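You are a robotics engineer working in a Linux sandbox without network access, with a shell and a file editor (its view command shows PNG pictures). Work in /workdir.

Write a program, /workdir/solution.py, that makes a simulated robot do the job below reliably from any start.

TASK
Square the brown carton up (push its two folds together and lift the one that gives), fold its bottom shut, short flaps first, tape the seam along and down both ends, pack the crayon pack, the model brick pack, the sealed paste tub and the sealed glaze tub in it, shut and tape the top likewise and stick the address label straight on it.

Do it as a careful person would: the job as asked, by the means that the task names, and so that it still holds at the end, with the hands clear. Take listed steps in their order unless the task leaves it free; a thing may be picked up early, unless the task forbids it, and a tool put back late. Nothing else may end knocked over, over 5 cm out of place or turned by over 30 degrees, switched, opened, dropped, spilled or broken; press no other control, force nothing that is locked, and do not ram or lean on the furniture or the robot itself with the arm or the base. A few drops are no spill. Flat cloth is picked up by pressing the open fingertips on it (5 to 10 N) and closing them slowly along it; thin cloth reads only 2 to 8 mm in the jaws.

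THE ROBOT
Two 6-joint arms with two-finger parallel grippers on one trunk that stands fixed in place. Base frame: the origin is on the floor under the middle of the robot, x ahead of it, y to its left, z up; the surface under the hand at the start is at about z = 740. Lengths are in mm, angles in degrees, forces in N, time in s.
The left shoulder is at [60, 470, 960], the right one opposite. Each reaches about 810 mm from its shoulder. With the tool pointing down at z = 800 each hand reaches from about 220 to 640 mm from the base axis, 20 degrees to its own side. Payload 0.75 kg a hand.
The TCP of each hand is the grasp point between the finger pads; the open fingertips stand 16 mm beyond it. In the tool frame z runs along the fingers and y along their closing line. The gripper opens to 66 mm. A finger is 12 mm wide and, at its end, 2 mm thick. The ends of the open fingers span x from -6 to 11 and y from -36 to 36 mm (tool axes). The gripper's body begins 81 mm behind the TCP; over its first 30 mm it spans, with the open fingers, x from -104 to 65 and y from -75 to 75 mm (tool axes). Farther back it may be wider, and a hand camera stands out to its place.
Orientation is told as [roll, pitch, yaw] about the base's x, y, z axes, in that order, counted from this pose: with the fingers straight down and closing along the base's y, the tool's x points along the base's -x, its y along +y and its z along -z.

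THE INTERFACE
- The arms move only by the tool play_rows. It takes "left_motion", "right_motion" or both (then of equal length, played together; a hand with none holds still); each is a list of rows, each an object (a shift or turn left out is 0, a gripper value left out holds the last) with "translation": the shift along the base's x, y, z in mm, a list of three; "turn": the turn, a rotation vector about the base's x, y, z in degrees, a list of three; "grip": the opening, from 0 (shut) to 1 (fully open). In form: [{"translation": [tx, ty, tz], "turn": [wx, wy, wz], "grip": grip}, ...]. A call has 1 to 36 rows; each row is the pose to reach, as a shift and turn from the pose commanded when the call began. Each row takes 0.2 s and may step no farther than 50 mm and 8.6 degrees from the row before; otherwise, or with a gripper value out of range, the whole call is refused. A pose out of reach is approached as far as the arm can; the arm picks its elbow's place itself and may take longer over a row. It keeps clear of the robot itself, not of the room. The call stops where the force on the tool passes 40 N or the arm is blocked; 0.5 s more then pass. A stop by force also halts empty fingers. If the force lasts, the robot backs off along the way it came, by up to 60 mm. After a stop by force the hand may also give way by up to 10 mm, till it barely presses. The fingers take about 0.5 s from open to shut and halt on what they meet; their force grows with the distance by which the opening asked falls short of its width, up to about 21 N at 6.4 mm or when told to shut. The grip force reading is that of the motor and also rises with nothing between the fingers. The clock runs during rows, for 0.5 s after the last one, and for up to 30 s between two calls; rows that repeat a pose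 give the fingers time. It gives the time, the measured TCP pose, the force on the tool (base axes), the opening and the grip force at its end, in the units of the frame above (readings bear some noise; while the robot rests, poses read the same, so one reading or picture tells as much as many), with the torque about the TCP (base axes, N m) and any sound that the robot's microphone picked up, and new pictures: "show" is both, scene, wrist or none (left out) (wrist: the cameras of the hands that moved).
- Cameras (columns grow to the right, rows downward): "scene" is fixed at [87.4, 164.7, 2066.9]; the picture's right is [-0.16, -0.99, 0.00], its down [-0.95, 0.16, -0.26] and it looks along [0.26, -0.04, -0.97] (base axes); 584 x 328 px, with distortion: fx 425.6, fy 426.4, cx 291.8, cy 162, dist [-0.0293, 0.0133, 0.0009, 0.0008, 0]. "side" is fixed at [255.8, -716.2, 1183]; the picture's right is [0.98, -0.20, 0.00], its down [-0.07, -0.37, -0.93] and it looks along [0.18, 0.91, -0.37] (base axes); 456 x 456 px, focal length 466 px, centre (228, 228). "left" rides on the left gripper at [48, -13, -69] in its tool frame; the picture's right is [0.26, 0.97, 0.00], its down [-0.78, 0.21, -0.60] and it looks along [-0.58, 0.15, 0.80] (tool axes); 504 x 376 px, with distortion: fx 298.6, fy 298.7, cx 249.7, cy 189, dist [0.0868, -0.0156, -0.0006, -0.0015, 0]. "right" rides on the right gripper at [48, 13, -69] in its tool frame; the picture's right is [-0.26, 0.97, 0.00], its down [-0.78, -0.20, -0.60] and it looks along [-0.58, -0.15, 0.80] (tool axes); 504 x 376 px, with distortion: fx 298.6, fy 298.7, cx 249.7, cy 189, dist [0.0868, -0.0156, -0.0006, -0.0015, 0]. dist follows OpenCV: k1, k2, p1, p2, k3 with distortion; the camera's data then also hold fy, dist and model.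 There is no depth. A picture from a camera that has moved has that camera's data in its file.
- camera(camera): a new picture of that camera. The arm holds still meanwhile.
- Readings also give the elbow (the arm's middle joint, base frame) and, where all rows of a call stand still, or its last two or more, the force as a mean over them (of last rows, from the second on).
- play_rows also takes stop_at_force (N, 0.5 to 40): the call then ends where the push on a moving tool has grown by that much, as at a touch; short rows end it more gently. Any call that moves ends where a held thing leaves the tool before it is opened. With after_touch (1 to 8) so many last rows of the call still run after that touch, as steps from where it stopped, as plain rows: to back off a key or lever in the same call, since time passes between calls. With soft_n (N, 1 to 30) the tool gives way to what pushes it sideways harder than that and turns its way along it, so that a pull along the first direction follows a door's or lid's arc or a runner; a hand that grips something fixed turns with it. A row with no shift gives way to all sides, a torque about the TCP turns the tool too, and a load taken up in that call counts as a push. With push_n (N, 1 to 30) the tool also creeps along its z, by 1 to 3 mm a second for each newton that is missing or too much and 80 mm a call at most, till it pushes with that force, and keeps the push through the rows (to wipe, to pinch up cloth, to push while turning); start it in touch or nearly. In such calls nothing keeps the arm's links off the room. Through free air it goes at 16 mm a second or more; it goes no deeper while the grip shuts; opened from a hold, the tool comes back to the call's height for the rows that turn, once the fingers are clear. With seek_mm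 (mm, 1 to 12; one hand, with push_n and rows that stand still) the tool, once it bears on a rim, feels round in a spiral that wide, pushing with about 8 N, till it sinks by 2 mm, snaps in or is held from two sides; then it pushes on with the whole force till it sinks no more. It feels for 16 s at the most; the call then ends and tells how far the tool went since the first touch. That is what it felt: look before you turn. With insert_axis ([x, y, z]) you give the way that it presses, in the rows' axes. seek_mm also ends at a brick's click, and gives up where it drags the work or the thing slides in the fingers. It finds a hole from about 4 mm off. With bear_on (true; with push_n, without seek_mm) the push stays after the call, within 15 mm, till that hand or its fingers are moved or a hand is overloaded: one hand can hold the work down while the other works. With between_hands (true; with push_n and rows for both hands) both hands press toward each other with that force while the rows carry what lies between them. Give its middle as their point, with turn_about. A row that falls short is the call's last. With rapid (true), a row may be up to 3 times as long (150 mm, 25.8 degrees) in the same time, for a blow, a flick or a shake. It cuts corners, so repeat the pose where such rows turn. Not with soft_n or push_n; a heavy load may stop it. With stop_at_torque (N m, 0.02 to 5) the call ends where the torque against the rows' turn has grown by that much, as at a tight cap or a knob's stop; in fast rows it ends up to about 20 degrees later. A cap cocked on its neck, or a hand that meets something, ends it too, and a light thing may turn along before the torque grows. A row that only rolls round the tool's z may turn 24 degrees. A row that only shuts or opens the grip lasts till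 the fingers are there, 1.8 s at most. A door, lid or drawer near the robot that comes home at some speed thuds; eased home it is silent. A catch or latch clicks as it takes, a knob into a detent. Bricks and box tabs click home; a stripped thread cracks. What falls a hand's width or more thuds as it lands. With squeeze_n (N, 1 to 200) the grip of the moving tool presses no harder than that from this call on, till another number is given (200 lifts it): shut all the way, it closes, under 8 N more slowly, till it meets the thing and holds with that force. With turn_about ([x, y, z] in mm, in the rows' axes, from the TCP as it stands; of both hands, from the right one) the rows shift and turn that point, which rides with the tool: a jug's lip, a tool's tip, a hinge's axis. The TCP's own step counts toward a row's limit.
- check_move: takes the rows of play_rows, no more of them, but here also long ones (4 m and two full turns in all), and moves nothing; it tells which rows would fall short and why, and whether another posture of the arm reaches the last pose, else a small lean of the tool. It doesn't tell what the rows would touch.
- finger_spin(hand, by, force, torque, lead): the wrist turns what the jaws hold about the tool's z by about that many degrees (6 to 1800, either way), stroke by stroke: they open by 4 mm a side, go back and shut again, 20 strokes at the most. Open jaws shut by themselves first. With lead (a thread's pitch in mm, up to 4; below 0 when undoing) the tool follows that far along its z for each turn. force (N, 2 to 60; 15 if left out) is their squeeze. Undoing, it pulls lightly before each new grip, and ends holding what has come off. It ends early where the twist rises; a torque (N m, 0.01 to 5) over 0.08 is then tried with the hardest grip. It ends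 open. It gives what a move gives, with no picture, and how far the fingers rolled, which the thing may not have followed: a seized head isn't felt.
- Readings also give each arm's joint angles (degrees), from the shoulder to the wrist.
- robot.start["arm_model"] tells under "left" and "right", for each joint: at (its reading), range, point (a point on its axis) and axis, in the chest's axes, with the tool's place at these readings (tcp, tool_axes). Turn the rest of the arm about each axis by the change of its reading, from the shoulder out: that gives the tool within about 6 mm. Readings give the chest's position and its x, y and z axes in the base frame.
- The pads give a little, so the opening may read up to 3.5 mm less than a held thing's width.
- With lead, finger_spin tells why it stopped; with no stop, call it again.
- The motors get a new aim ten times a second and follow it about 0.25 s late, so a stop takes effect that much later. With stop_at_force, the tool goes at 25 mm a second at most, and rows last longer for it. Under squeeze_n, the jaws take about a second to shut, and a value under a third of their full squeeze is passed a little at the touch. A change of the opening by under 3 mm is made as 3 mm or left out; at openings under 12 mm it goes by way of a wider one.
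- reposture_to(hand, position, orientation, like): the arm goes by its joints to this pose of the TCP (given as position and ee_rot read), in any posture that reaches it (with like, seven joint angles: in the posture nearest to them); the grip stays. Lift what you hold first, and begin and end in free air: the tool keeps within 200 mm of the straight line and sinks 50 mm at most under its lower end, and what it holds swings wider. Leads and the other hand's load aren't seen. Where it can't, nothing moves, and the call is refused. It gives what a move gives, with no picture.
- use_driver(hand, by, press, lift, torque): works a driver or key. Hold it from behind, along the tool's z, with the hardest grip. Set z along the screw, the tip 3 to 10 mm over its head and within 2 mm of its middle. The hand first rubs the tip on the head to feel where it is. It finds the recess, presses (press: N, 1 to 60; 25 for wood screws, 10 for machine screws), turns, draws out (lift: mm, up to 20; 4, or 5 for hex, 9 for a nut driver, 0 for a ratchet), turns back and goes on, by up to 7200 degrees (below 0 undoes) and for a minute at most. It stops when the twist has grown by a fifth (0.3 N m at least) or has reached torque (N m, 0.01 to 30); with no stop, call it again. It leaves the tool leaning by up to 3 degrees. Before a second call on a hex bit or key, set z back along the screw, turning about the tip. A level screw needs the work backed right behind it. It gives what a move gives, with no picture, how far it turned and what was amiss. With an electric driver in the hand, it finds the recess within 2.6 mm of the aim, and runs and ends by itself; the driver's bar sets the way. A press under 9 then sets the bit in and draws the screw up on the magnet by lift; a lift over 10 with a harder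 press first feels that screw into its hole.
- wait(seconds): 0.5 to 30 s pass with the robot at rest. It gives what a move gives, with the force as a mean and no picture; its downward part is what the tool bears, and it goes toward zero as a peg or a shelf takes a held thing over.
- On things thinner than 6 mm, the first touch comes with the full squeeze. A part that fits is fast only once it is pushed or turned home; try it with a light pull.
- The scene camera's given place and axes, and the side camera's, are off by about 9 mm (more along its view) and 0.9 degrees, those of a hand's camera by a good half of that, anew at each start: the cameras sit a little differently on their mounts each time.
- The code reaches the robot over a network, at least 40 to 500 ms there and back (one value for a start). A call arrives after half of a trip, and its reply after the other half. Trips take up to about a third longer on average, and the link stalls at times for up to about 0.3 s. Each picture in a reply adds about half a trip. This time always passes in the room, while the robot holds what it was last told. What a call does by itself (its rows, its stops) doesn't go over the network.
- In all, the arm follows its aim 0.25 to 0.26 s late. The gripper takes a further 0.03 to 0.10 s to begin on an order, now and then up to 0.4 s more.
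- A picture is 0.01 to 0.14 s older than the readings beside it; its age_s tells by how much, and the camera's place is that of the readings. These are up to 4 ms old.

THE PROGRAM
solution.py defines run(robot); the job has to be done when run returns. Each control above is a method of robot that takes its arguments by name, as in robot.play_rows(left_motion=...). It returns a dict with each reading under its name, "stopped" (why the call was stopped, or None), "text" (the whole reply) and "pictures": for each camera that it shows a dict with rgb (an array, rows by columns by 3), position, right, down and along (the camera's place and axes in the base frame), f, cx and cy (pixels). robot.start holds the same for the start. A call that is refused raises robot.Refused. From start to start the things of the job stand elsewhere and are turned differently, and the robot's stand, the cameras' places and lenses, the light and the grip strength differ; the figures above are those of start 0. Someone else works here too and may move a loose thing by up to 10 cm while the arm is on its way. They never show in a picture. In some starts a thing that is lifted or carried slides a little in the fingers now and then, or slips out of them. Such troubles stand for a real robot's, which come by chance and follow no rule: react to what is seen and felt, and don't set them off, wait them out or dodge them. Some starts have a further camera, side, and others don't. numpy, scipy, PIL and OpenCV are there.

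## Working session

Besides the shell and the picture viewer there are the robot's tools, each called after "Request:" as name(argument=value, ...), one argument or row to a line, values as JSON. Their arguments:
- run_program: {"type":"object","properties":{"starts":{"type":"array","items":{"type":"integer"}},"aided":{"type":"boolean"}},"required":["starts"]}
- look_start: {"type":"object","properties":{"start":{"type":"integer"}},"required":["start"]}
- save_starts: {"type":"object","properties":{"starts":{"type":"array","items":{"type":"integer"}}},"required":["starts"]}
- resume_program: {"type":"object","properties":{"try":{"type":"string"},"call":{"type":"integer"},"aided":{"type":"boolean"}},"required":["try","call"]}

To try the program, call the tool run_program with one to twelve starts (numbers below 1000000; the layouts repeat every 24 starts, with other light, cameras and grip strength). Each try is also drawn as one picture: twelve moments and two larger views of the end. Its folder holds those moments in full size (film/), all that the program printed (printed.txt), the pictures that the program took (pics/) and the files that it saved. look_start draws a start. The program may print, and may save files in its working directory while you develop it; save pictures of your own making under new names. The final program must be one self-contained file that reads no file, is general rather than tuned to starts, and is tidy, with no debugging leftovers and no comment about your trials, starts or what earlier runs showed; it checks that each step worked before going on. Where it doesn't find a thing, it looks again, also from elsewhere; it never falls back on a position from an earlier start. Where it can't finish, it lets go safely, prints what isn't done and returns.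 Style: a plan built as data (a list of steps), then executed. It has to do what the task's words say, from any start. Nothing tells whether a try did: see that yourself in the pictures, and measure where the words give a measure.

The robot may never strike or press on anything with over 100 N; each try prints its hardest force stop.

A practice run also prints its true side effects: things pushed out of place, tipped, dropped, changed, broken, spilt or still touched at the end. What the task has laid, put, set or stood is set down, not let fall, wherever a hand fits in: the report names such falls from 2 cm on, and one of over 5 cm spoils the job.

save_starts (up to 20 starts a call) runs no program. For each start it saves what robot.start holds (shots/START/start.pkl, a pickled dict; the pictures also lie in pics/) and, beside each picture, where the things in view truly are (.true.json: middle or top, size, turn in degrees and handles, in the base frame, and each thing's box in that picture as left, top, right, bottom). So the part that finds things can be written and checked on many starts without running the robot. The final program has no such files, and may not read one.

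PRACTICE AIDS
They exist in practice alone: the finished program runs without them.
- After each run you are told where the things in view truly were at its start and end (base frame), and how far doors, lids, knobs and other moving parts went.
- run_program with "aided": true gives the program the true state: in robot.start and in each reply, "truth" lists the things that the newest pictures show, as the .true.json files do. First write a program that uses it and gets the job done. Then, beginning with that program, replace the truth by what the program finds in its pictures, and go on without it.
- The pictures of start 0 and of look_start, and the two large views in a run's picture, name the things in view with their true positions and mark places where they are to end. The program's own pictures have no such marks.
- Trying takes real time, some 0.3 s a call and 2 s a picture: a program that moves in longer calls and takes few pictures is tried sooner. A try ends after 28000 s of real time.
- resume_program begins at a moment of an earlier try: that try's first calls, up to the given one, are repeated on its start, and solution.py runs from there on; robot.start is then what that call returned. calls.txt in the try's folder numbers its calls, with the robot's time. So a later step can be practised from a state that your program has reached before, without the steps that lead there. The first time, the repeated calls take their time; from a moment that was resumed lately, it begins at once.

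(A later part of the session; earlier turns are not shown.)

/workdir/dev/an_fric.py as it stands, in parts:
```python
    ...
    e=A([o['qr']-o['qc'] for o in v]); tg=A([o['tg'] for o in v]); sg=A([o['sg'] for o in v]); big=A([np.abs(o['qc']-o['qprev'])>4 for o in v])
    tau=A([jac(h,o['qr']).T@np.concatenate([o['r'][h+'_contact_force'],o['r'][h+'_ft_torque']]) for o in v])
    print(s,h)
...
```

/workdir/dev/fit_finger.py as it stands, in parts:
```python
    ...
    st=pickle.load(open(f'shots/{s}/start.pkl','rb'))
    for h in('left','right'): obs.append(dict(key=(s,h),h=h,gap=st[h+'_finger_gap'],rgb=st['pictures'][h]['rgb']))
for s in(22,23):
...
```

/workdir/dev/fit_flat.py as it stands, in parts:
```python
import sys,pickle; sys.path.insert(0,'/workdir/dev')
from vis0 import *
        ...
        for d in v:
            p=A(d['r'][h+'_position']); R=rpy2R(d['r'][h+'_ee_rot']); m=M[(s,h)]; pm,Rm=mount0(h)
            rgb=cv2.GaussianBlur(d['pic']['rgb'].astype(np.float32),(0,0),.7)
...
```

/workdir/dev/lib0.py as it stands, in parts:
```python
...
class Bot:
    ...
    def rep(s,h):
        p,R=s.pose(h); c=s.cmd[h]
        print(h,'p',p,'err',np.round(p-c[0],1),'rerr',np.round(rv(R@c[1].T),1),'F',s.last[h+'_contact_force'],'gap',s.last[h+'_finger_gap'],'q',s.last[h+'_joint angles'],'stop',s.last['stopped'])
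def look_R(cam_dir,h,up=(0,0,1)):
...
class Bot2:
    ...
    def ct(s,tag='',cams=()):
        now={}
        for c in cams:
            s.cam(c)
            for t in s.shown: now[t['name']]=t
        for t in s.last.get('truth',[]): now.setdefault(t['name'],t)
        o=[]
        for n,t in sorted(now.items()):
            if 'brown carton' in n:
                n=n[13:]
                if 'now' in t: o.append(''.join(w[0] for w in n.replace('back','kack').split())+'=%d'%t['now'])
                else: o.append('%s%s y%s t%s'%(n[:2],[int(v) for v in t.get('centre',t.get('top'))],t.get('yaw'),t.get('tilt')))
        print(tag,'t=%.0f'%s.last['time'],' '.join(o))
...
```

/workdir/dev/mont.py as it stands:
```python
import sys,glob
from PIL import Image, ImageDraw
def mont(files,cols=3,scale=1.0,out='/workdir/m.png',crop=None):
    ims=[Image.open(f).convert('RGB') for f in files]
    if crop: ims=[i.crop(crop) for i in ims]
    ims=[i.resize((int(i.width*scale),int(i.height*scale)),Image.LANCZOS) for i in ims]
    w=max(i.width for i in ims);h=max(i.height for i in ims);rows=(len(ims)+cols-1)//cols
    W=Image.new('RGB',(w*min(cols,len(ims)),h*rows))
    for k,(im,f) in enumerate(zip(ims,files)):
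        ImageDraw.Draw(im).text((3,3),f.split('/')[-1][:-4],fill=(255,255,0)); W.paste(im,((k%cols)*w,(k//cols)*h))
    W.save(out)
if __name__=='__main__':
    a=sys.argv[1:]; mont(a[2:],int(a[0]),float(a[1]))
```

```bash
cd /workdir
cat > dev/arm.py <<'E'
import numpy as np, cv2
from scipy.optimize import least_squares
from scipy.spatial.transform import Rotation

A = np.array
X, Y, Z = np.eye(3)
DOWN = np.diag([-1.0, 1.0, -1.0])
TABLE = 740.0


def unit(v):
    v = np.asarray(v, float)
    return v / np.linalg.norm(v)


def rx(a):
    c, s = np.cos(np.radians(a)), np.sin(np.radians(a))
    return A([[1.0, 0, 0], [0, c, -s], [0, s, c]])


def ry(a):
    c, s = np.cos(np.radians(a)), np.sin(np.radians(a))
    return A([[c, 0, s], [0, 1.0, 0], [-s, 0, c]])


def rz(a):
    c, s = np.cos(np.radians(a)), np.sin(np.radians(a))
    return A([[c, -s, 0], [s, c, 0], [0, 0, 1.0]])


def turn(w):
    return cv2.Rodrigues(np.radians(np.asarray(w, float)))[0]


def turn_of(R):
    return np.degrees(Rotation.from_matrix(R).as_rotvec())


def wrap(a, period=360.0):
    return (a + period / 2) % period - period / 2


class Pose:
    """A place (mm) and three axes (the columns of R)."""

    def __init__(self, p=(0, 0, 0), R=None):
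        self.p = np.asarray(p, float)
        self.R = np.eye(3) if R is None else R

    def __matmul__(self, other):
        return Pose(self.p + self.R @ other.p, self.R @ other.R)

    def __call__(self, points):
        return self.p + np.asarray(points, float) @ self.R.T

    def __add__(self, shift):
        return Pose(self.p + np.asarray(shift, float), self.R)

    def inv(self):
        return Pose(-self.R.T @ self.p, self.R.T)

    def toward(self, other, share):
        return Pose(self.p + (other.p - self.p) * share, turn(turn_of(other.R @ self.R.T) * share) @ self.R)

    def apart(self, other):
        return np.linalg.norm(other.p - self.p), np.linalg.norm(turn_of(other.R @ self.R.T))


def axes(z, y):
    """Tool axes with the fingers along z and the closing line as near to y as may be."""
    z = unit(z)
    y = unit(np.asarray(y, float) - z * (z @ y))
    return np.column_stack([np.cross(y, z), y, z])


class Unreachable(Exception):
    pass


LIMITS = A([[-175, 175], [-104, 70], [8, 178], [-175, 175], [-105, 126], [-175, 175]], float)
UPPER, FORE, HAND = np.hypot(60, 300), 300.0, 199.7
SAG = A([0, .16, .15, .7, .5, 1.5])
FRICTION = A([.1, .72, .4, .17, .15, .17])


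class Arm:
    def __init__(self, name):
        self.name = name
        self.side = 1.0 if name == 'right' else -1.0
        self.shoulder = A([60, -470 * self.side, 960.0])
        self.error = np.zeros(11)
        self.mount_error = np.zeros(6)
        self.q = self.goal = self.aim = None
        self.drift = np.zeros(6)
        self.trim = np.zeros(6)
        self.gap = 66.0
        self.load = None

    def chain(self, q):
        g = self.side
        upper = rz(g * q[0]) @ ry(q[1])
        fore = upper @ ry(q[2])
        elbow = self.shoulder + upper @ A([60, 0, 300.0])
        wrist = elbow + fore[:, 2] * FORE
        rolled = fore @ rz(g * q[3])
        R = rolled @ ry(q[4]) @ rz(g * q[5])
        joints = [g * Z, upper[:, 1], upper[:, 1], g * fore[:, 2], rolled[:, 1], g * R[:, 2]]
        return Pose(wrist + R[:, 2] * HAND, R), elbow, wrist, joints

    def solve(self, pose, near):
        w = pose.p - pose.R[:, 2] * HAND - self.shoulder
        d = np.linalg.norm(w)
        if not 60 < d < UPPER + FORE - .01:
            raise Unreachable(self.name)
        swing = np.degrees(np.arctan2(w[1], w[0]))
        lean = np.degrees(np.arctan2(np.hypot(w[0], w[1]), w[2]))
        lift = lean - np.degrees(np.arccos((UPPER ** 2 + d * d - FORE ** 2) / (2 * UPPER * d)) + np.arctan2(60, 300))
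        fore = lean + np.degrees(np.arccos((FORE ** 2 + d * d - UPPER ** 2) / (2 * FORE * d)))
        M = (rz(swing) @ ry(fore)).T @ pose.R
        bend = np.degrees(np.arccos(np.clip(M[2, 2], -1, 1)))
        roll, spin = np.degrees(np.arctan2([M[1, 2], M[2, 1]], [M[0, 2], -M[2, 0]])) * self.side
        both = [A([swing * self.side, lift, fore - lift, wrap(roll + k), s * bend, wrap(spin + k)])
                for s, k in ((1, 0), (-1, 180))]
        return min(both, key=lambda q: np.abs(q - near)[3:].sum())

    def base(self, error):
        R = turn([error[9], error[10], 0])
        return Pose(self.shoulder - R @ self.shoulder + error[6:9], R)

    def fk(self, q, error=None):
        error = self.error if error is None else error
        return self.base(error) @ self.chain(q + error[:6])[0]

    def ik(self, pose, near=None):
        near = A([0, 0, 0, 0, 60.0, 0]) if near is None else near
        return self.solve(self.base(self.error).inv() @ pose, near + self.error[:6]) - self.error[:6]

    def sag(self, q):
        tool, elbow, wrist, joints = self.chain(q)
        masses = [(.8, self.shoulder * .35 + elbow * .65, 1), (.75, elbow * .45 + wrist * .55, 2), (.7, tool([-15, 0, -130]), 5)]
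        if self.load:
            masses.append((self.load[0], tool(self.load[1]), 5))
        pivots = [self.shoulder, self.shoulder, elbow, wrist, wrist, wrist]
        torque = [sum(m * .00981 * ((c - pivots[j])[0] * joints[j][1] - (c - pivots[j])[1] * joints[j][0]) for m, c, last in masses if last >= j) for j in range(6)]
        return SAG * torque

    def motor_aim(self, q, before):
        self.drift = np.clip(self.drift + (q - before) / .06, -1, 1)
        return self.chain(q - self.sag(q) + FRICTION * self.drift + self.trim)[0]

    @property
    def pose(self):
        return self.fk(self.q)

    @property
    def target(self):
        return self.fk(self.goal)


def room(q):
    return np.minimum(q - LIMITS[:, 0], LIMITS[:, 1] - q).min()


class Rig:
    def __init__(self, robot):
        self.robot = robot
        self.L, self.R = Arm('left'), Arm('right')
        self.arms = (self.L, self.R)
        self.stopped = None
        self.read(robot.start)
        for arm in self.arms:
            arm.goal = arm.q
            arm.aim = arm.chain(arm.q - arm.sag(arm.q))[0]

    def read(self, reply):
        self.reply = reply
        for arm in self.arms:
            q = np.delete(A(reply[arm.name + '_joint angles'], float), 2)
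            R = Rotation.from_euler('xyz', reply[arm.name + '_ee_rot'], degrees=True).as_matrix() @ DOWN
            try:
                fine = arm.solve(Pose(reply[arm.name + '_position'], R), q)
            except Unreachable:
                fine = q
            arm.q = fine if np.abs(fine - q).max() < .4 else q
            arm.gap = reply[arm.name + '_finger_gap']

    def sync(self, arm, q):
        arm.drift = np.zeros(6)
        arm.trim = np.zeros(6)
        arm.aim = arm.motor_aim(q, arm.q)
        angles = Rotation.from_matrix(arm.aim.R @ DOWN).as_euler('xyz', degrees=True)
        self.read(self.robot.reposture_to(hand=arm.name, position=arm.aim.p.tolist(), orientation=angles.tolist(), like=np.insert(q, 2, 0).tolist()))
        arm.goal = q

    def play(self, tracks, grips=None, hold=0, **options):
        """tracks: for each arm its joint angles, row by row."""
        count = max(len(t) for t in tracks.values()) + hold
        rows = {}
        for arm, track in tracks.items():
            track = list(track) + [track[-1]] * (count - len(track))
            rows[arm] = [(q, arm.motor_aim(q, before)) for q, before in zip(track, [arm.goal] + track)]
        done = 0
        while done < count:
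            end = min(count, done + 36)
            for arm in rows:
                end = next((i for i in range(done + 1, end) if arm.aim.apart(rows[arm][i][1])[1] > 165), end)
            call = {}
            for arm in rows:
                grip = {'grip': float(np.clip(grips[arm] / 66, 0, 1))} if grips and arm in grips else {}
                call[arm.name + '_motion'] = [dict(translation=(aim.p - arm.aim.p).tolist(), turn=turn_of(aim.R @ arm.aim.R.T).tolist(), **grip) for _, aim in rows[arm][done:end]]
            self.read(self.robot.play_rows(**call, **options))
            self.stopped = self.reply['stopped']
            if self.stopped:
                print('STOP', self.stopped)
                for arm in rows:
                    arm.goal, arm.drift = arm.q, np.zeros(6)
                    arm.aim = arm.motor_aim(arm.q, arm.q)
                return False
            for arm in rows:
                arm.goal, arm.aim = rows[arm][end - 1]
            done = end
        return True

    def tracks(self, paths, speed, spin):
        paths = {arm: list(p) if isinstance(p, (list, tuple)) else [p] for arm, p in paths.items()}
        legs = max(len(p) for p in paths.values())
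        paths = {arm: [arm.target] + p + [p[-1]] * (legs - len(p)) for arm, p in paths.items()}
        tracks = {arm: [arm.goal] for arm in paths}
        for i in range(legs):
            n = max(max(d / speed, a / spin) for d, a in (p[i].apart(p[i + 1]) for p in paths.values()))
            n = max(1, int(np.ceil(n * 5)))
            for arm, p in paths.items():
                for k in range(1, n + 1):
                    q = arm.ik(p[i].toward(p[i + 1], k / n), tracks[arm][-1])
                    if room(q) < 0 or np.abs(q - tracks[arm][-1]).max() > 40:
                        raise Unreachable(f'{arm.name} {q.round()}')
                    tracks[arm].append(q)
        return {arm: t[1:] for arm, t in tracks.items()}

    def move(self, paths, speed=100, spin=25, **options):
        return self.play(self.tracks(paths, speed, spin), **options)

    def swing(self, goals, **options):
        """Straight in joint space."""
        n = 1
        for arm, q in goals.items():
            poses = [arm.fk(arm.goal + (q - arm.goal) * u) for u in np.linspace(0, 1, 11)]
            n = max(n, max(max(d / 30, a / 6) for d, a in (a.apart(b) for a, b in zip(poses, poses[1:]))) * 10)
        n = int(np.ceil(n))
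        return self.play({arm: [arm.goal + (q - arm.goal) * k / n for k in range(1, n + 1)] for arm, q in goals.items()}, **options)

    def settle(self, *arms, tries=3, within=1.0):
        for _ in range(tries):
            off = [arm for arm in arms if any(A(arm.pose.apart(arm.target)) > [within, .4])]
            if not off:
                break
            for arm in off:
                arm.trim = arm.trim + np.clip(arm.goal - arm.q, -3, 3)
            self.play({arm: [arm.goal] for arm in off}, hold=1)

    def grip(self, gaps, hold=3, **options):
        return self.play({arm: [arm.goal] for arm in gaps}, grips=gaps, hold=hold, **options)
E
cat > dev/mkcal.py <<'E'
import sys,pickle; sys.path.insert(0,'/workdir/dev')
from arm import *
import vis0
np.set_printoptions(suppress=True,linewidth=200,precision=2)
O=pickle.load(open('tmp/poses2.pkl','rb')); gf,M=pickle.load(open('tmp/finger.pkl','rb')); out={}
for s in(22,23):
  for h in('left','right'):
    v=[o for o in O if o['s']==s and o['h']==h]; a=Arm(h)
    for o in v: o['L']=np.linalg.cholesky(np.linalg.inv(o['cov']+np.diag([.3,.3,.3,.04,.04,.04])**2))
    def err(x,o):
        T=a.fk(o['qr'],x[:11]); R=T.R@turn(x[11:]); p=T(o['pm']+[2.3,0,0])-R@o['pm']
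        return np.concatenate([o['R'].T@(p-o['p']),turn_of(o['R'].T@R)])-o['x']
    sd=A([1,1,1,3,3,3,6,6,6,.4,.4,.3,.3,.3])
    r=least_squares(lambda x:np.concatenate([err(x,o)@o['L'] for o in v]+[x/sd]),np.zeros(14))
    print(s,h,r.x,A([err(r.x,o) for o in v]).std(0))
    out[s,h]=(r.x[:11],Pose(v[0]['pm']+[2.3,0,0],turn(r.x[11:])@v[0]['Rm']))
pickle.dump(out,open('dev/cal2223.pkl','wb'))
E
python3 dev/mkcal.py
cat > dev/dbg.py <<'E'
import sys,pickle; sys.path.insert(0,'/workdir/dev')
from arm import *
np.set_printoptions(suppress=True,linewidth=200,precision=1)
LOG=open('log.txt','w')
def say(*a): print(*a,file=LOG,flush=True)
class Dev(Rig):
    def __init__(s,robot,start=22):
        s.tr={}; super().__init__(robot); c=pickle.load(open('/workdir/dev/cal2223.pkl','rb')); s.n=0
        for a in s.arms: a.error,a.mount=c[start,a.name]
    def read(s,r):
        super().read(r); s.now={t['name']:t for t in r.get('truth') or []}; s.tr.update(s.now)
    def cam(s,c,tag=None):
        r=s.robot.camera(camera=c); s.now={t['name']:t for t in r.get('truth') or []}; s.tr.update(s.now); pic=r['pictures'][c]
        if tag is not None:
            s.n+=1; im=pic['rgb'][:,:,::-1]
            cv2.imwrite('v%02d_%s_%s.png'%(s.n,tag,c),im[::-1,::-1] if c in('left','right') else im)
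            if c in('left','right'): a=s.L if c=='left' else s.R; T=a.pose@a.mount; pickle.dump(dict(rgb=pic['rgb'],p=T.p,R=T.R,L=s.L.pose,Rt=s.R.pose,now=s.now),open('v%02d_%s_%s.pkl'%(s.n,tag,c),'wb'))
        return pic
    def rep(s,*arms):
        for a in arms or s.arms: say('   ',a.name[0],a.pose.p,'err',a.pose.p-a.target.p,'dq',a.q-a.goal,'F',s.reply[a.name+'_contact_force'],'gap',a.gap)
    def ct(s,tag='',*cams):
        now={}
        for c in cams: s.cam(c,tag); now.update(s.now)
        if not cams: now=s.now
        o=[]
        for n,t in sorted(now.items()):
            if 'brown carton' in n:
                n=n[13:]
                if 'now' in t: o.append(''.join(w[0] for w in n.replace('back','kack').split())+'=%d'%t['now'])
                else: o.append('%s%s y%s t%s'%(n[:2],[int(v) for v in t.get('centre',t.get('top'))],t.get('yaw'),t.get('tilt','')))
            if 'gun' in n: o.append('gun%s y%s t%s'%(t['centre'],t['yaw'],t['tilt']))
        say(tag,'t=%.0f'%s.reply['time'],' '.join(o))
    def go(s,paths,**k):
        s.swing({a:a.ik(p) for a,p in paths.items()},**k)
def tilt(az,t,roll=0): return rz(az)@ry(-t)@DOWN@rz(roll)
E
cat > solution.py <<'E'
import sys; sys.path.insert(0,'/workdir/dev')
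from dbg import *
def run(robot):
    b=Dev(robot); L,R=b.arms
    RL=tilt(-90,15); RR=tilt(90,18)
    def tipat(p,Rm,x): return Pose(A(p,float)-Rm@A([x,0,16]),Rm)
    b.sync(L,L.ik(tipat([395,110,900],RL,-2))); b.sync(R,R.ik(tipat([395,-280,900],RR,-2)))
    b.rep()
    b.move({L:tipat([395,110,770],RL,-2),R:tipat([395,-280,770],RR,-2)}); b.rep()
    b.settle(L,R); b.rep()
    b.move({L:tipat([395,110,743.5],RL,-2),R:tipat([395,-280,744],RR,-2)},speed=25); b.rep()
    b.ct('down','side')
    b.move({L:tipat([395,98,743.5],RL,-2),R:tipat([395,-267,744],RR,-2)},speed=15); b.rep()
    b.ct('in','side','left','right')
    for th in (6,10,15,30,45,60,75,90):
        b.move({R:tipat([395,-120-150*np.cos(np.radians(th))+4,738+150*np.sin(np.radians(th))-th*.15],RR,-2)},speed=25); b.rep(); b.ct('th%d'%th,'side')
    b.move({R:R.target+[0,-70,0]},speed=25); b.ct('rel','side','scene')
    b.read(robot.wait(seconds=5)); b.ct('wait','side')
E
```

```text
22 left [ -0.64   0.16  -0.43   2.66  -3.61   0.53 -12.14   2.79  -0.07  -0.01   0.32  -0.14   0.05   0.16] [0.61 0.45 0.62 0.1  0.12 0.07]
22 right [ 0.94 -0.21  0.13 -3.63  0.56 -2.98  2.04  4.59 -0.86 -0.22  0.16  0.11 -0.03 -0.32] [0.75 0.57 0.52 0.1  0.15 0.09]
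23 left [ 0.14 -0.09 -0.26 -0.25  0.41  4.29  2.01 -1.08 -2.05 -0.22  0.43 -0.34  0.    0.21] [0.53 0.42 0.39 0.07 0.09 0.05]
23 right [-0.42 -0.1  -0.16  0.9   0.5  -0.85  0.73  0.39 -1.21  0.1   0.22 -0.02  0.08 -0.15] [0.7  0.64 0.64 0.12 0.14 0.09]
```

Request:
run_program(
  starts=[22],
  aided=true,
)

```text
start 22: the program ran to its end; ended at 38 s after 33 calls; force stops 0; side effects: carton left is still touched; picture: runs/008_start22/film.png
truly, at the start (base frame, mm): crayon pack middle [305.0, 290.0, 758.0], turned -90.0 degrees; brown carton inside top [350.0, -10.0, 818.0], turned -90.0 degrees; model brick pack middle [395.0, 200.0, 765.0], turned -90.0 degrees; sealed paste tub middle [395.0, 310.0, 768.0], turned -90.0 degrees; sealed glaze tub middle [305.0, 182.0, 767.0], turned -90.0 degrees; address label middle [529.0, 245.0, 815.0], turned -90.0 degrees; label feeder middle [555.0, 245.0, 777.0], turned -90.0 degrees; brown carton left bottom flap middle [310.0, 25.0, 748.0], turned to 0.0 degrees (shut 90.0, open 0.0); brown carton front bottom flap middle [306.0, -10.0, 742.0], turned to 0.0 degrees (shut 90.0, open 0.0); brown carton left wall middle [395.0, 25.0, 748.0], turned to 2.0 degrees (shut 90.0, open 0.0); order parts board middle [350.0, 250.0, 744.0], turned -90.0 degrees; brown carton back wall middle [395.0, -160.0, 751.0], turned to 178.0 degrees (shut 90.0, open 0.0); brown carton back bottom flap middle [306.0, -160.0, 751.0], turned to 0.0 degrees (shut 90.0, open 0.0); brown carton left top flap middle [480.0, 25.0, 748.0], turned to 0.0 degrees (shut 90.0, open 0.0); brown carton front top flap middle [484.0, -10.0, 742.0], turned to 0.0 degrees (shut 90.0, open 0.0); brown carton right bottom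 flap middle [310.0, -195.0, 744.0], turned to -0.0 degrees (shut 90.0, open 0.0)
truly, at the end (base frame, mm): brown carton middle [396.0, -9.0, 742.0], turned -90.0 degrees; crayon pack middle [305.0, 290.0, 758.0], turned -90.0 degrees; brown carton inside top [352.0, -9.0, 818.0], turned -90.0 degrees; model brick pack middle [395.0, 200.0, 765.0], turned -90.0 degrees; sealed paste tub middle [395.0, 310.0, 768.0], turned -90.0 degrees; sealed glaze tub middle [305.0, 182.0, 767.0], turned -90.0 degrees; address label middle [529.0, 245.0, 815.0], turned -90.0 degrees; brown carton left wall middle [396.0, 26.0, 748.0], turned to 2.0 degrees (shut 90.0, open 0.0); brown carton left top flap middle [481.0, 26.0, 748.0], turned to 0.0 degrees (shut 90.0, open 0.0); brown carton left bottom flap middle [311.0, 26.0, 748.0], turned to 0.0 degrees (shut 90.0, open 0.0); brown carton front top flap middle [485.0, -9.0, 742.0], turned to 0.0 degrees (shut 90.0, open 0.0); brown carton back wall middle [397.0, -159.0, 751.0], turned to 178.0 degrees (shut 90.0, open 0.0); brown carton front bottom flap middle [308.0, -9.0, 742.0], turned to 0.0 degrees (shut 90.0, open 0.0); brown carton right wall middle [397.0, -194.0, 744.0], turned to 2.0 degrees (shut 90.0, open 0.0); order parts board middle [350.0, 250.0, 744.0], turned -90.0 degrees; brown carton back top flap middle [486.0, -159.0, 751.0], turned to 0.0 degrees (shut 90.0, open 0.0)
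truly, parts that move: brown carton left bottom flap turns from 90 (shut) to 0 (open) degrees: 0 at the start, 0 to 0 on the way, 0 at the end; brown carton front bottom flap turns from 90 (shut) to 0 (open) degrees: 0 at the start, 0 to 0 on the way, 0 at the end; brown carton left wall turns from 90 (shut) to 0 (open) degrees: 2 at the start, 2 to 2 on the way, 2 at the end; brown carton back wall turns from 90 (shut) to 0 (open) degrees: 178 at the start, 178 to 178 on the way, 178 at the end; brown carton back bottom flap turns from 90 (shut) to 0 (open) degrees: 0 at the start, 0 to 0 on the way, 0 at the end; brown carton left top flap turns from 90 (shut) to 0 (open) degrees: 0 at the start, 0 to 0 on the way, 0 at the end; brown carton front top flap turns from 90 (shut) to 0 (open) degrees: 0 at the start, 0 to 0 on the way, 0 at the end; brown carton right bottom flap turns from 90 (shut) to 0 (open) degrees: -0 at the start, -0 to -0 on the way, -0 at the end
```

```bash
cd /workdir; head -19 runs/008_start22/log.txt; python3 dev/mont.py 3 1 runs/008_start22/v0[2-4]*.png
```

```text
    l [395.  115.3 915.7] err [-0.  -0.8  0.8] dq [-0.  -0.1  0.   0.3 -0.1 -0.3] F [-6.9, 6.3, -0.1] gap 66.0
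    r [ 394.4 -286.2  915.2] err [-0.6  0.7  0.6] dq [ 0.2 -0.  -0.1 -0.1  0.2  0.2] F [8.3, 3.4, -1.5] gap 66.0
    l [394.  115.9 785.3] err [-1.  -0.2  0.4] dq [ 0.1 -0.1  0.1  0.2  0.  -0.2] F [0.2, -0.2, 2.7] gap 66.0
    r [ 393.1 -287.5  784. ] err [-1.9 -0.6 -0.6] dq [-0.1 -0.   0.3  0.2  0.1 -0.5] F [1.2, -0.1, 4.0] gap 66.0
    l [394.2 116.7 783.5] err [-0.8  0.7 -1.4] dq [ 0.   0.1  0.1 -0.2 -0.   0.1] F [-5.5, 5.5, 1.8] gap 66.0
    r [ 394.4 -286.9  783.2] err [-0.6 -0.1 -1.4] dq [ 0.1  0.2  0.  -0.1 -0.1  0.2] F [-3.5, -1.8, 2.5] gap 66.0
    l [397.3 115.  760.5] err [ 2.3 -1.   2.1] dq [ 0.  -0.2  0.  -0.3 -0.6  0. ] F [0.4, -1.3, 3.9] gap 66.0
    r [ 397.1 -286.8  761.1] err [2.1 0.  2.5] dq [ 0.1 -0.3 -0.3 -1.   0.2  1.3] F [-4.8, -2.2, 4.4] gap 66.0
down t=11 kw=178 ftf=0 in[350, -10, 818] y-90.0 t lbf=0 ltf=0 lw=2 rbf=0 rtf=0 rw=2 gun[421.0, -395.0, 769.0] y0.0 t0
    l [399.6 105.6 761.5] err [4.6 1.5 3. ] dq [-0.4 -0.3 -0.2 -0.1 -0.  -0.3] F [-7.7, 8.3, 3.3] gap 66.0
    r [ 402.3 -274.8  761.6] err [ 7.3 -0.9  3. ] dq [-0.4 -0.1 -0.8 -0.7 -0.   0.6] F [-5.5, -5.1, 4.7] gap 66.0
in t=13 [395, -8, 742] y-90.0 t0 ktf=0 kw=178 ftf=0 in[351, -8, 818] y-90.0 t lbf=0 ltf=0 lw=2 rbf=0 rtf=0 rw=2 gun[421.0, -395.0, 769.0] y0.0 t0
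    l [399.9 105.3 761.5] err [4.9 1.3 3. ] dq [-0.4 -0.2 -0.3 -0.3  0.1 -0.1] F [-6.7, 7.1, 3.7] gap 66.0
    r [ 402.4 -269.7  771. ] err [7.4 2.3 3.6] dq [ 0.  -0.1 -0.9 -0.1 -0.3 -0.2] F [1.4, 0.9, -7.1] gap 66.0
th6 t=14 [396, -7, 742] y-90.0 t0 ktf=0 kw=178 in[351, -7, 818] y-90.0 t lbf=0 ltf=0 lw=2 rbf=0 rtf=0 rw=2 gun[421.0, -395.0, 769.0] y0.0 t0
    l [400.  105.1 761.6] err [5.  1.1 3.1] dq [-0.4 -0.2 -0.4 -0.3  0.1 -0.1] F [-5.7, 6.8, 3.6] gap 66.0
    r [ 402. -268.  781.] err [7.  2.5 3.9] dq [ 0.1 -0.2 -0.8 -0.1 -0.3  0.3] F [0.1, -0.1, -7.4] gap 66.0
th10 t=15 [396, -8, 742] y-90.0 t0 ktf=0 kw=178 in[351, -8, 818] y-90.0 t lbf=0 ltf=0 lw=2 rbf=0 rtf=0 rw=2 gun[421.0, -395.0, 769.0] y0.0 t0
    l [400.1 104.8 761.6] err [5.1 0.7 3.1] dq [-0.4 -0.1 -0.4 -0.2  0.1 -0.2] F [-5.9, 5.6, 3.2] gap 66.0
```

View /workdir/m.png

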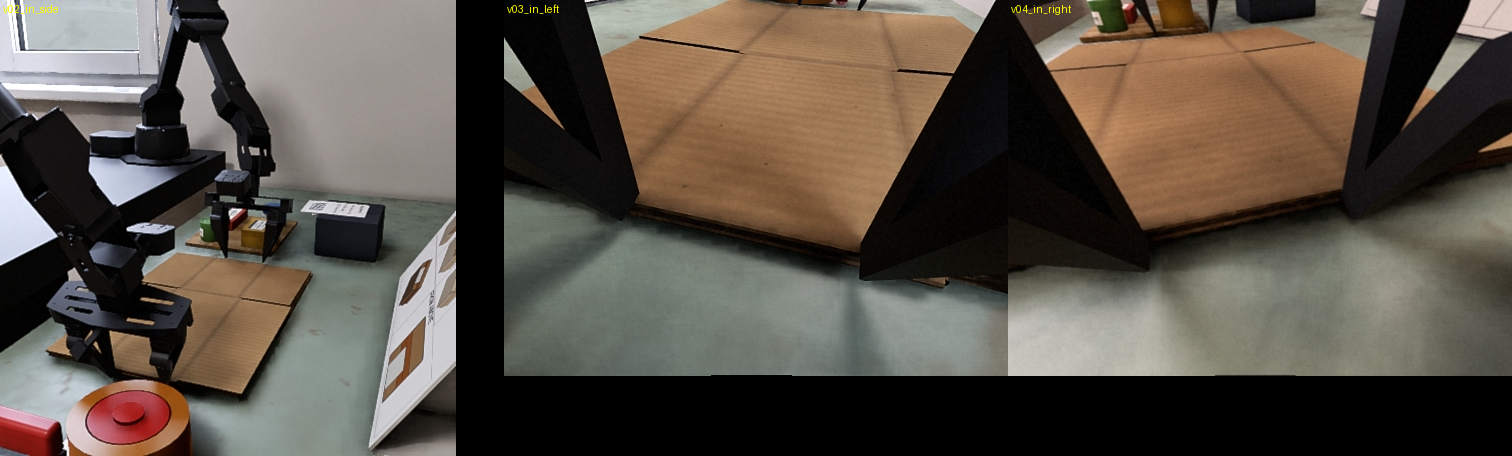

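```bash
cd /workdir; cat > solution.py <<'E'
import sys; sys.path.insert(0,'/workdir/dev')
from dbg import *
def run(robot):
    b=Dev(robot); L,R=b.arms
    RL=tilt(-90,15); RR=tilt(90,20)
    def tipat(p,Rm,x): return Pose(A(p,float)-Rm@A([x,0,16]),Rm)
    b.sync(L,L.ik(tipat([395,110,900],RL,-2))); b.sync(R,R.ik(tipat([395,-280,900],RR,-2)))
    b.move({L:tipat([395,110,770],RL,-2),R:tipat([395,-280,770],RR,-2)})
    b.move({L:tipat([395,110,746],RL,-2),R:tipat([395,-280,747],RR,-2)},speed=25); b.rep()
    for k in (2,6,10):
        b.move({L:tipat([395,100-k,746],RL,-2),R:tipat([395,-270+k,747],RR,-2)},speed=15); b.rep();b.ct('in','side')
    for th in (6,10,15,30,45,60,75,90):
        b.move({R:tipat([395,-120-150*np.cos(np.radians(th))+10,740+150*np.sin(np.radians(th))-th*.2],RR,-2)},speed=25); b.rep(); b.ct('th%d'%th,'side')
    b.move({R:R.target+[0,-70,0]},speed=25); b.ct('rel','side','scene')
    b.read(robot.wait(seconds=5)); b.ct('wait','side')
    b.robot.camera(camera='left')
E
```

```text
(no output)
```

Request:
run_program(
  starts=[22],
  aided=true,
)

```text
start 22: the program ran to its end; ended at 38 s after 32 calls; force stops 0; side effects: none; picture: runs/009_start22/film.png
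truly, at the start (base frame, mm): crayon pack middle [305.0, 290.0, 758.0], turned -90.0 degrees; brown carton inside top [350.0, -10.0, 818.0], turned -90.0 degrees; model brick pack middle [395.0, 200.0, 765.0], turned -90.0 degrees; sealed paste tub middle [395.0, 310.0, 768.0], turned -90.0 degrees; sealed glaze tub middle [305.0, 182.0, 767.0], turned -90.0 degrees; address label middle [529.0, 245.0, 815.0], turned -90.0 degrees; label feeder middle [555.0, 245.0, 777.0], turned -90.0 degrees; brown carton left bottom flap middle [310.0, 25.0, 748.0], turned to 0.0 degrees (shut 90.0, open 0.0); brown carton front bottom flap middle [306.0, -10.0, 742.0], turned to 0.0 degrees (shut 90.0, open 0.0); brown carton left wall middle [395.0, 25.0, 748.0], turned to 2.0 degrees (shut 90.0, open 0.0); order parts board middle [350.0, 250.0, 744.0], turned -90.0 degrees; brown carton back wall middle [395.0, -160.0, 751.0], turned to 178.0 degrees (shut 90.0, open 0.0); brown carton back bottom flap middle [306.0, -160.0, 751.0], turned to 0.0 degrees (shut 90.0, open 0.0); brown carton left top flap middle [480.0, 25.0, 748.0], turned to 0.0 degrees (shut 90.0, open 0.0); brown carton front top flap middle [484.0, -10.0, 742.0], turned to 0.0 degrees (shut 90.0, open 0.0); brown carton right bottom flap middle [310.0, -195.0, 744.0], turned to -0.0 degrees (shut 90.0, open 0.0)
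truly, at the end (base frame, mm): brown carton middle [430.0, 31.0, 742.0], turned -88.0 degrees; crayon pack middle [305.0, 290.0, 758.0], turned -90.0 degrees; brown carton inside top [385.0, 30.0, 818.0], turned -88.0 degrees; model brick pack middle [395.0, 200.0, 765.0], turned -90.0 degrees; sealed paste tub middle [395.0, 310.0, 768.0], turned -90.0 degrees; sealed glaze tub middle [305.0, 182.0, 767.0], turned -90.0 degrees; address label middle [529.0, 245.0, 815.0], turned -90.0 degrees; brown carton left wall middle [429.0, 66.0, 748.0], turned to 2.0 degrees (shut 90.0, open 0.0); brown carton left top flap middle [514.0, 69.0, 748.0], turned to 0.1 degrees (shut 90.0, open 0.0); brown carton left bottom flap middle [344.0, 64.0, 748.0], turned to 0.1 degrees (shut 90.0, open 0.0); order parts board middle [350.0, 250.0, 744.0], turned -90.0 degrees; brown carton front top flap middle [519.0, 34.0, 742.0], turned to 0.0 degrees (shut 90.0, open 0.0); brown carton front bottom flap middle [341.0, 29.0, 742.0], turned to 0.1 degrees (shut 90.0, open 0.0); red tape gun middle [421.0, -395.0, 769.0], turned 0.0 degrees; label feeder middle [555.0, 245.0, 777.0], turned -90.0 degrees; brown carton right wall middle [435.0, -154.0, 744.0], turned to 2.0 degrees (shut 90.0, open 0.0)
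truly, parts that move: brown carton left bottom flap turns from 90 (shut) to 0 (open) degrees: 0 at the start, 0 to 0.1 on the way, 0.1 at the end; brown carton front bottom flap turns from 90 (shut) to 0 (open) degrees: 0 at the start, 0 to 0.1 on the way, 0.1 at the end; brown carton left wall turns from 90 (shut) to 0 (open) degrees: 2 at the start, 2 to 2.1 on the way, 2 at the end; brown carton back wall turns from 90 (shut) to 0 (open) degrees: 178 at the start, 178 to 178 on the way, 178 at the end; brown carton back bottom flap turns from 90 (shut) to 0 (open) degrees: 0 at the start, 0 to 0 on the way, 0 at the end; brown carton left top flap turns from 90 (shut) to 0 (open) degrees: 0 at the start, 0 to 0.1 on the way, 0.1 at the end; brown carton front top flap turns from 90 (shut) to 0 (open) degrees: 0 at the start, -0.1 to 0 on the way, 0 at the end; brown carton right bottom flap turns from 90 (shut) to 0 (open) degrees: -0 at the start, -0 to -0 on the way, -0 at the end
STOP stopped in row 4 (right hand): the arm was blocked (hand on something outside); the commanded pose is now the measured one
STOP stopped in row 19 (right hand): the arm was blocked (hand on something outside); the commanded pose is now the measured one
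```

```bash
cd /workdir; R=$(ls -d runs/*start22 | tail -1); cut -c1-130 $R/log.txt; python3 dev/mont.py 4 .8 $R/v{05,07,09,11,12,14}*side.png
```

```text
    l [394.  116.7 761.6] err [-1.   0.7  0.7] dq [ 0.1 -0.3  0.3 -0.4 -0.1  0.7] F [0.0, 0.8, 4.0] gap 66.0
    r [ 390.6 -288.4  758.9] err [-4.4 -1.  -2.4] dq [-0.1  0.2  0.4  0.2  0.4 -0.2] F [-5.3, -2.0, 5.2] gap 66.0
    l [395.7 104.5 761.8] err [0.7 0.4 0.9] dq [-0.  -0.1  0.1 -0.3 -0.1  0.4] F [-7.1, 7.0, 1.1] gap 66.0
    r [ 395.6 -277.3  761.1] err [ 0.6 -2.  -0.2] dq [-0.3  0.  -0.  -0.3  0.1  0. ] F [-5.6, -1.9, 4.1] gap 66.0
in t=9 kw=178 fbf=0 ftf=0 in[350, -10, 818] y-90.0 t lbf=0 ltf=0 lw=2 rbf=0 rtf=0 rw=2 gun[421.0, -395.0, 769.0] y0.0 t0
    l [396.6 101.1 762.5] err [1.6 1.  1.6] dq [-0.2 -0.2 -0.  -0.2  0.1  0.1] F [-7.4, 8.3, 3.5] gap 66.0
    r [ 395.6 -274.4  760.9] err [ 0.6 -3.1 -0.4] dq [-0.4 -0.   0.1 -0.3 -0.   0.2] F [-5.2, -3.6, 3.1] gap 66.0
in t=11 kw=178 fbf=0 ftf=0 in[350, -7, 818] y-90.0 t lbf=0 ltf=0 lw=2 rbf=0 rtf=0 rw=2 gun[421.0, -395.0, 769.0] y0.0 t0
    l [397.5 100.3 762.2] err [2.5 4.2 1.2] dq [-0.5 -0.2  0.1 -0.3  0.4 -0.5] F [-9.4, 11.1, 6.1] gap 66.0
    r [ 397.3 -274.6  760.9] err [ 2.3 -7.2 -0.4] dq [-1.  -0.   0.  -0.9  0.2  0.2] F [-6.2, -6.6, 2.6] gap 66.0
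in t=12 kw=178 fbf=0 ftf=0 in[351, -7, 818] y-90.0 t lbf=0 ltf=0 lw=2 rbf=0 rtf=0 rw=2 gun[421.0, -395.0, 769.0] y0.0 t0
    l [397.8 100.4 762.2] err [2.8 4.3 1.2] dq [-0.5 -0.2  0.1 -0.3  0.4 -0.5] F [-8.8, 11.3, 6.3] gap 66.0
    r [ 399.2 -274.1  768.7] err [ 4.2 -7.5 -0.1] dq [-1.2 -0.   0.  -0.4 -0.1 -0.6] F [4.8, -3.8, -8.6] gap 66.0
th6 t=13 kw=178 fbf=0 ftf=0 in[352, -6, 820] y-90.0 t lbf=0 ltf=0 lw=2 rbf=0 rtf=0 rw=2 gun[421.0, -395.0, 769.0] y0.0 t0
    l [398.  100.4 762.2] err [3.  4.3 1.2] dq [-0.5 -0.2 -0.1 -0.5  0.6 -0.5] F [-8.2, 10.7, 6.3] gap 66.0
    r [ 398.2 -273.6  776.5] err [ 3.2 -8.6 -1.9] dq [-1.2  0.1  0.2 -0.4 -0.3 -0.7] F [0.4, -4.7, -7.4] gap 66.0
th10 t=14 kw=178 fbf=0 ftf=0 in[352, -4, 823] y-89.0 t lbf=0 ltf=0 lw=2 rbf=0 rtf=0 rw=2 gun[421.0, -395.0, 769.0] y0.0 t0
    l [398.1 100.6 762.4] err [3.1 4.5 1.4] dq [-0.5 -0.2 -0.  -0.5  0.6 -0.4] F [-7.7, 11.0, 6.1] gap 66.0
    r [ 399.8 -272.6  788.7] err [  4.8 -10.4  -1.4] dq [-1.5  0.1  0.1 -0.8 -0.1 -0.8] F [-0.5, -3.8, -7.2] gap 66.0
th15 t=15 kw=178 fbf=0 ftf=0 in[353, -2, 826] y-89.0 t lbf=0 ltf=0 lw=2 rbf=0 rtf=0 rw=2 gun[421.0, -395.0, 769.0] y0.0 t0
    l [399.3 101.8 762.1] err [4.3 5.7 1.2] dq [-0.7 -0.1 -0.1 -0.6  0.7 -0.5] F [-7.1, 10.2, 8.2] gap 66.0
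    r [ 403.6 -267.1  822.2] err [  8.6 -19.8  -1.1] dq [-2.7 -0.2  0.3 -1.5 -0.1 -1.5] F [0.7, -10.6, -5.8] gap 66.0
th30 t=18 kw=178 fbf=0 ftf=0 in[354, 7, 835] y-89.0 t lbf=0 ltf=0 lw=2 rbf=0 rtf=0 rw=2 gun[421.0, -395.0, 769.0] y0.0 t0
    l [402.9 106.4 762. ] err [ 7.9 10.3  1. ] dq [-1.3 -0.1 -0.2 -0.7  0.9 -0.7] F [-6.7, 12.0, 10.6] gap 66.0
    r [ 411.1 -256.7  848.9] err [ 16.1 -33.3  -2.6] dq [-4.6 -0.   0.2 -2.2  0.5 -3.3] F [-0.1, -16.5, -2.8] gap 66.0
th45 t=20 ktf=0 kw=178 fbf=0 ftf=0 in[358, 18, 842] y-89.0 t lbf=0 ltf=0 lw=2 rbf=0 rtf=0 rw=2
    l [410.3 114.7 762.2] err [15.3 18.6  1.2] dq [-2.6 -0.2 -0.1 -0.9  1.1 -0.7] F [-5.4, 16.3, 14.1] gap 66.0
    r [ 423.4 -243.4  869.6] err [ 28.4 -51.   -2.6] dq [-7.  -0.3  0.5 -2.9  0.5 -5.1] F [-3.8, -27.8, 3.6] gap 66.0
th60 t=22 ktf=0 kw=178 fbf=0 ftf=0 in[366, 31, 847] y-88.0 t lbf=0 ltf=0 lw=2 rbf=0 rtf=0 rw=2
    l [413.7 118.2 762.7] err [18.7 22.1  1.8] dq [-3.1 -0.2 -0.2 -1.1  1.3 -1. ] F [-0.1, -0.1, 2.8] gap 66.0
    r [ 428.1 -240.2  870.8] err [0. 0. 0.] dq [0. 0. 0. 0. 0. 0.] F [5.1, 1.0, -0.2] gap 66.0
th75 t=24 kw=178 fbf=0 ftf=0 in[370, 35, 847] y-88.0 t lbf=0 ltf=0 lw=2 rbf=0 rtf=0 rw=2
    l [428.5 140.4 763. ] err [33.5 44.3  2. ] dq [-5.8 -0.4 -0.2 -2.3  2.4 -3. ] F [0.9, -0.4, -1.9] gap 66.0
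    r [ 442.7 -215.9  878.1] err [0. 0. 0.] dq [0. 0. 0. 0. 0. 0.] F [5.4, 2.5, -0.1] gap 66.0
th90 t=28 kw=178 fbf=0 ftf=0 in[385, 31, 820] y-88.0 t lbf=0 ltf=0 lw=2 rtf=0 rw=2
rel t=32 fbf=0 ftf=0 in[385, 30, 818] y-88.0 t lbf=0 ltf=0 lw=2 rtf=0 rw=2 gun[421.0, -395.0, 769.0] y0.0 t0
wait t=38 fbf=0 ftf=0 in[385, 30, 818] y-88.0 t lbf=0 ltf=0 lw=2 rtf=0 rw=2 gun[421.0, -395.0, 769.0] y0.0 t0
```

View /workdir/m.png

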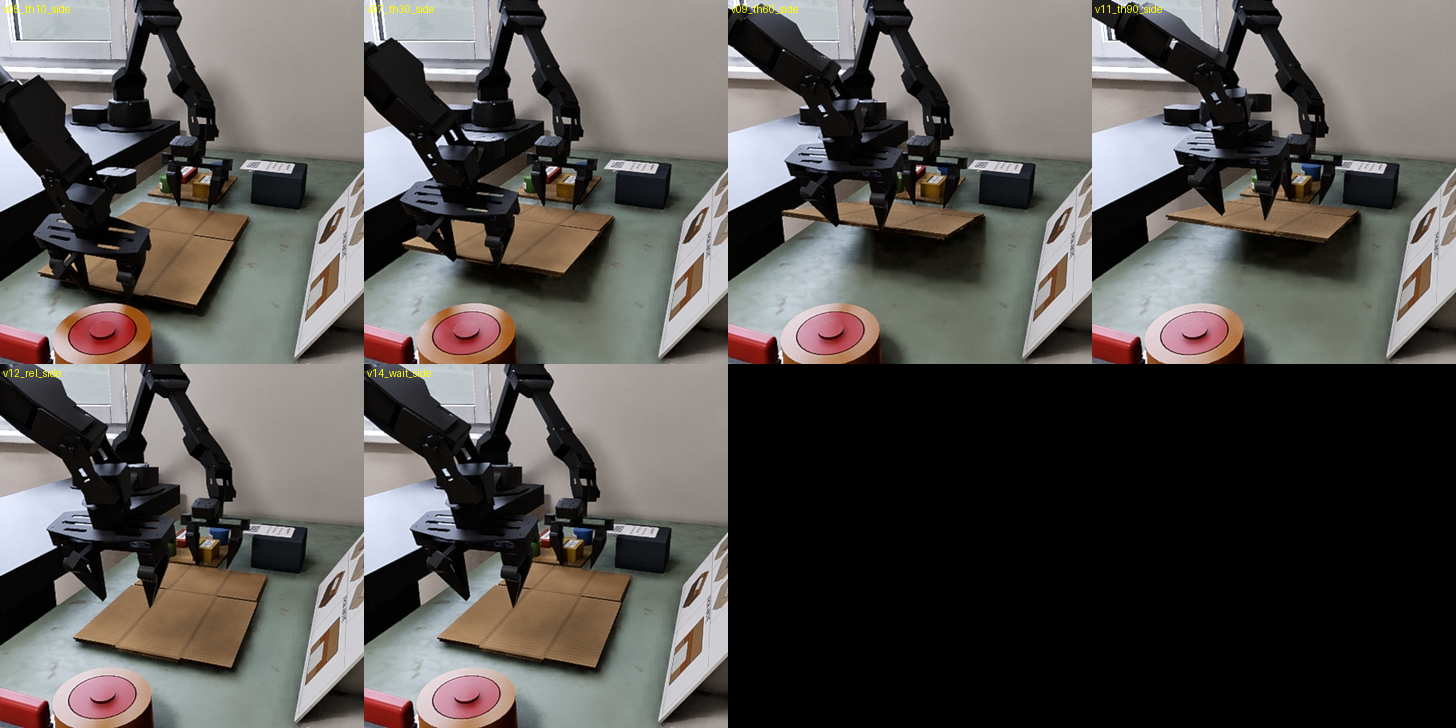

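```bash
cd /workdir; cat > solution.py <<'E'
import sys; sys.path.insert(0,'/workdir/dev')
from dbg import *
def run(robot):
    b=Dev(robot); L,R=b.arms
    PL=A([300,440,0.]); PR=A([590,-330,0.])
    b.sync(L,L.ik(Pose([330,440,900],DOWN))); b.sync(R,R.ik(Pose([400,-300,950],DOWN)))
    b.move({R:Pose([300,-320,900],DOWN)})
    def test(a,P,Rm,gap,tag):
        tips=A([[x,s*(gap/2+y),16] for x in(-2.1,7.7) for s in(-1,1) for y in(.3,2.8)])@Rm.T
        low=tips[tips[:,2].argmin()]
        T=lambda z:Pose([P[0]-low[0],P[1]-low[1],z-low[2]],Rm)
        b.move({a:T(800)},grips={a:gap}); b.move({a:T(752)},speed=40); o=[]
        for z in(746,742,738,734,730):
            b.move({a:T(z)},speed=15); t=A([[x,s*(gap/2+y),16] for x in(-2.1,7.7) for s in(-1,1) for y in(.3,2.8)]); o.append('%.1f(%.0f)'%(a.pose(t)[:,2].min(),b.reply[a.name+'_contact_force'][2]))
        say(a.name,tag,gap,*o); b.move({a:T(800)})
    for a,P in((L,[430,430]),(R,[330,-320])):
        test(a,P,DOWN,0,'down')
        test(a,P,tilt(0,25),0,'fwd25'); test(a,P,tilt(0,-15),0,'back15')
        test(a,P,rx(20*a.side*-1)@DOWN,0,'side20') if a is L else None
    b.robot.camera(camera='left')
E
```

```text
(no output)
```

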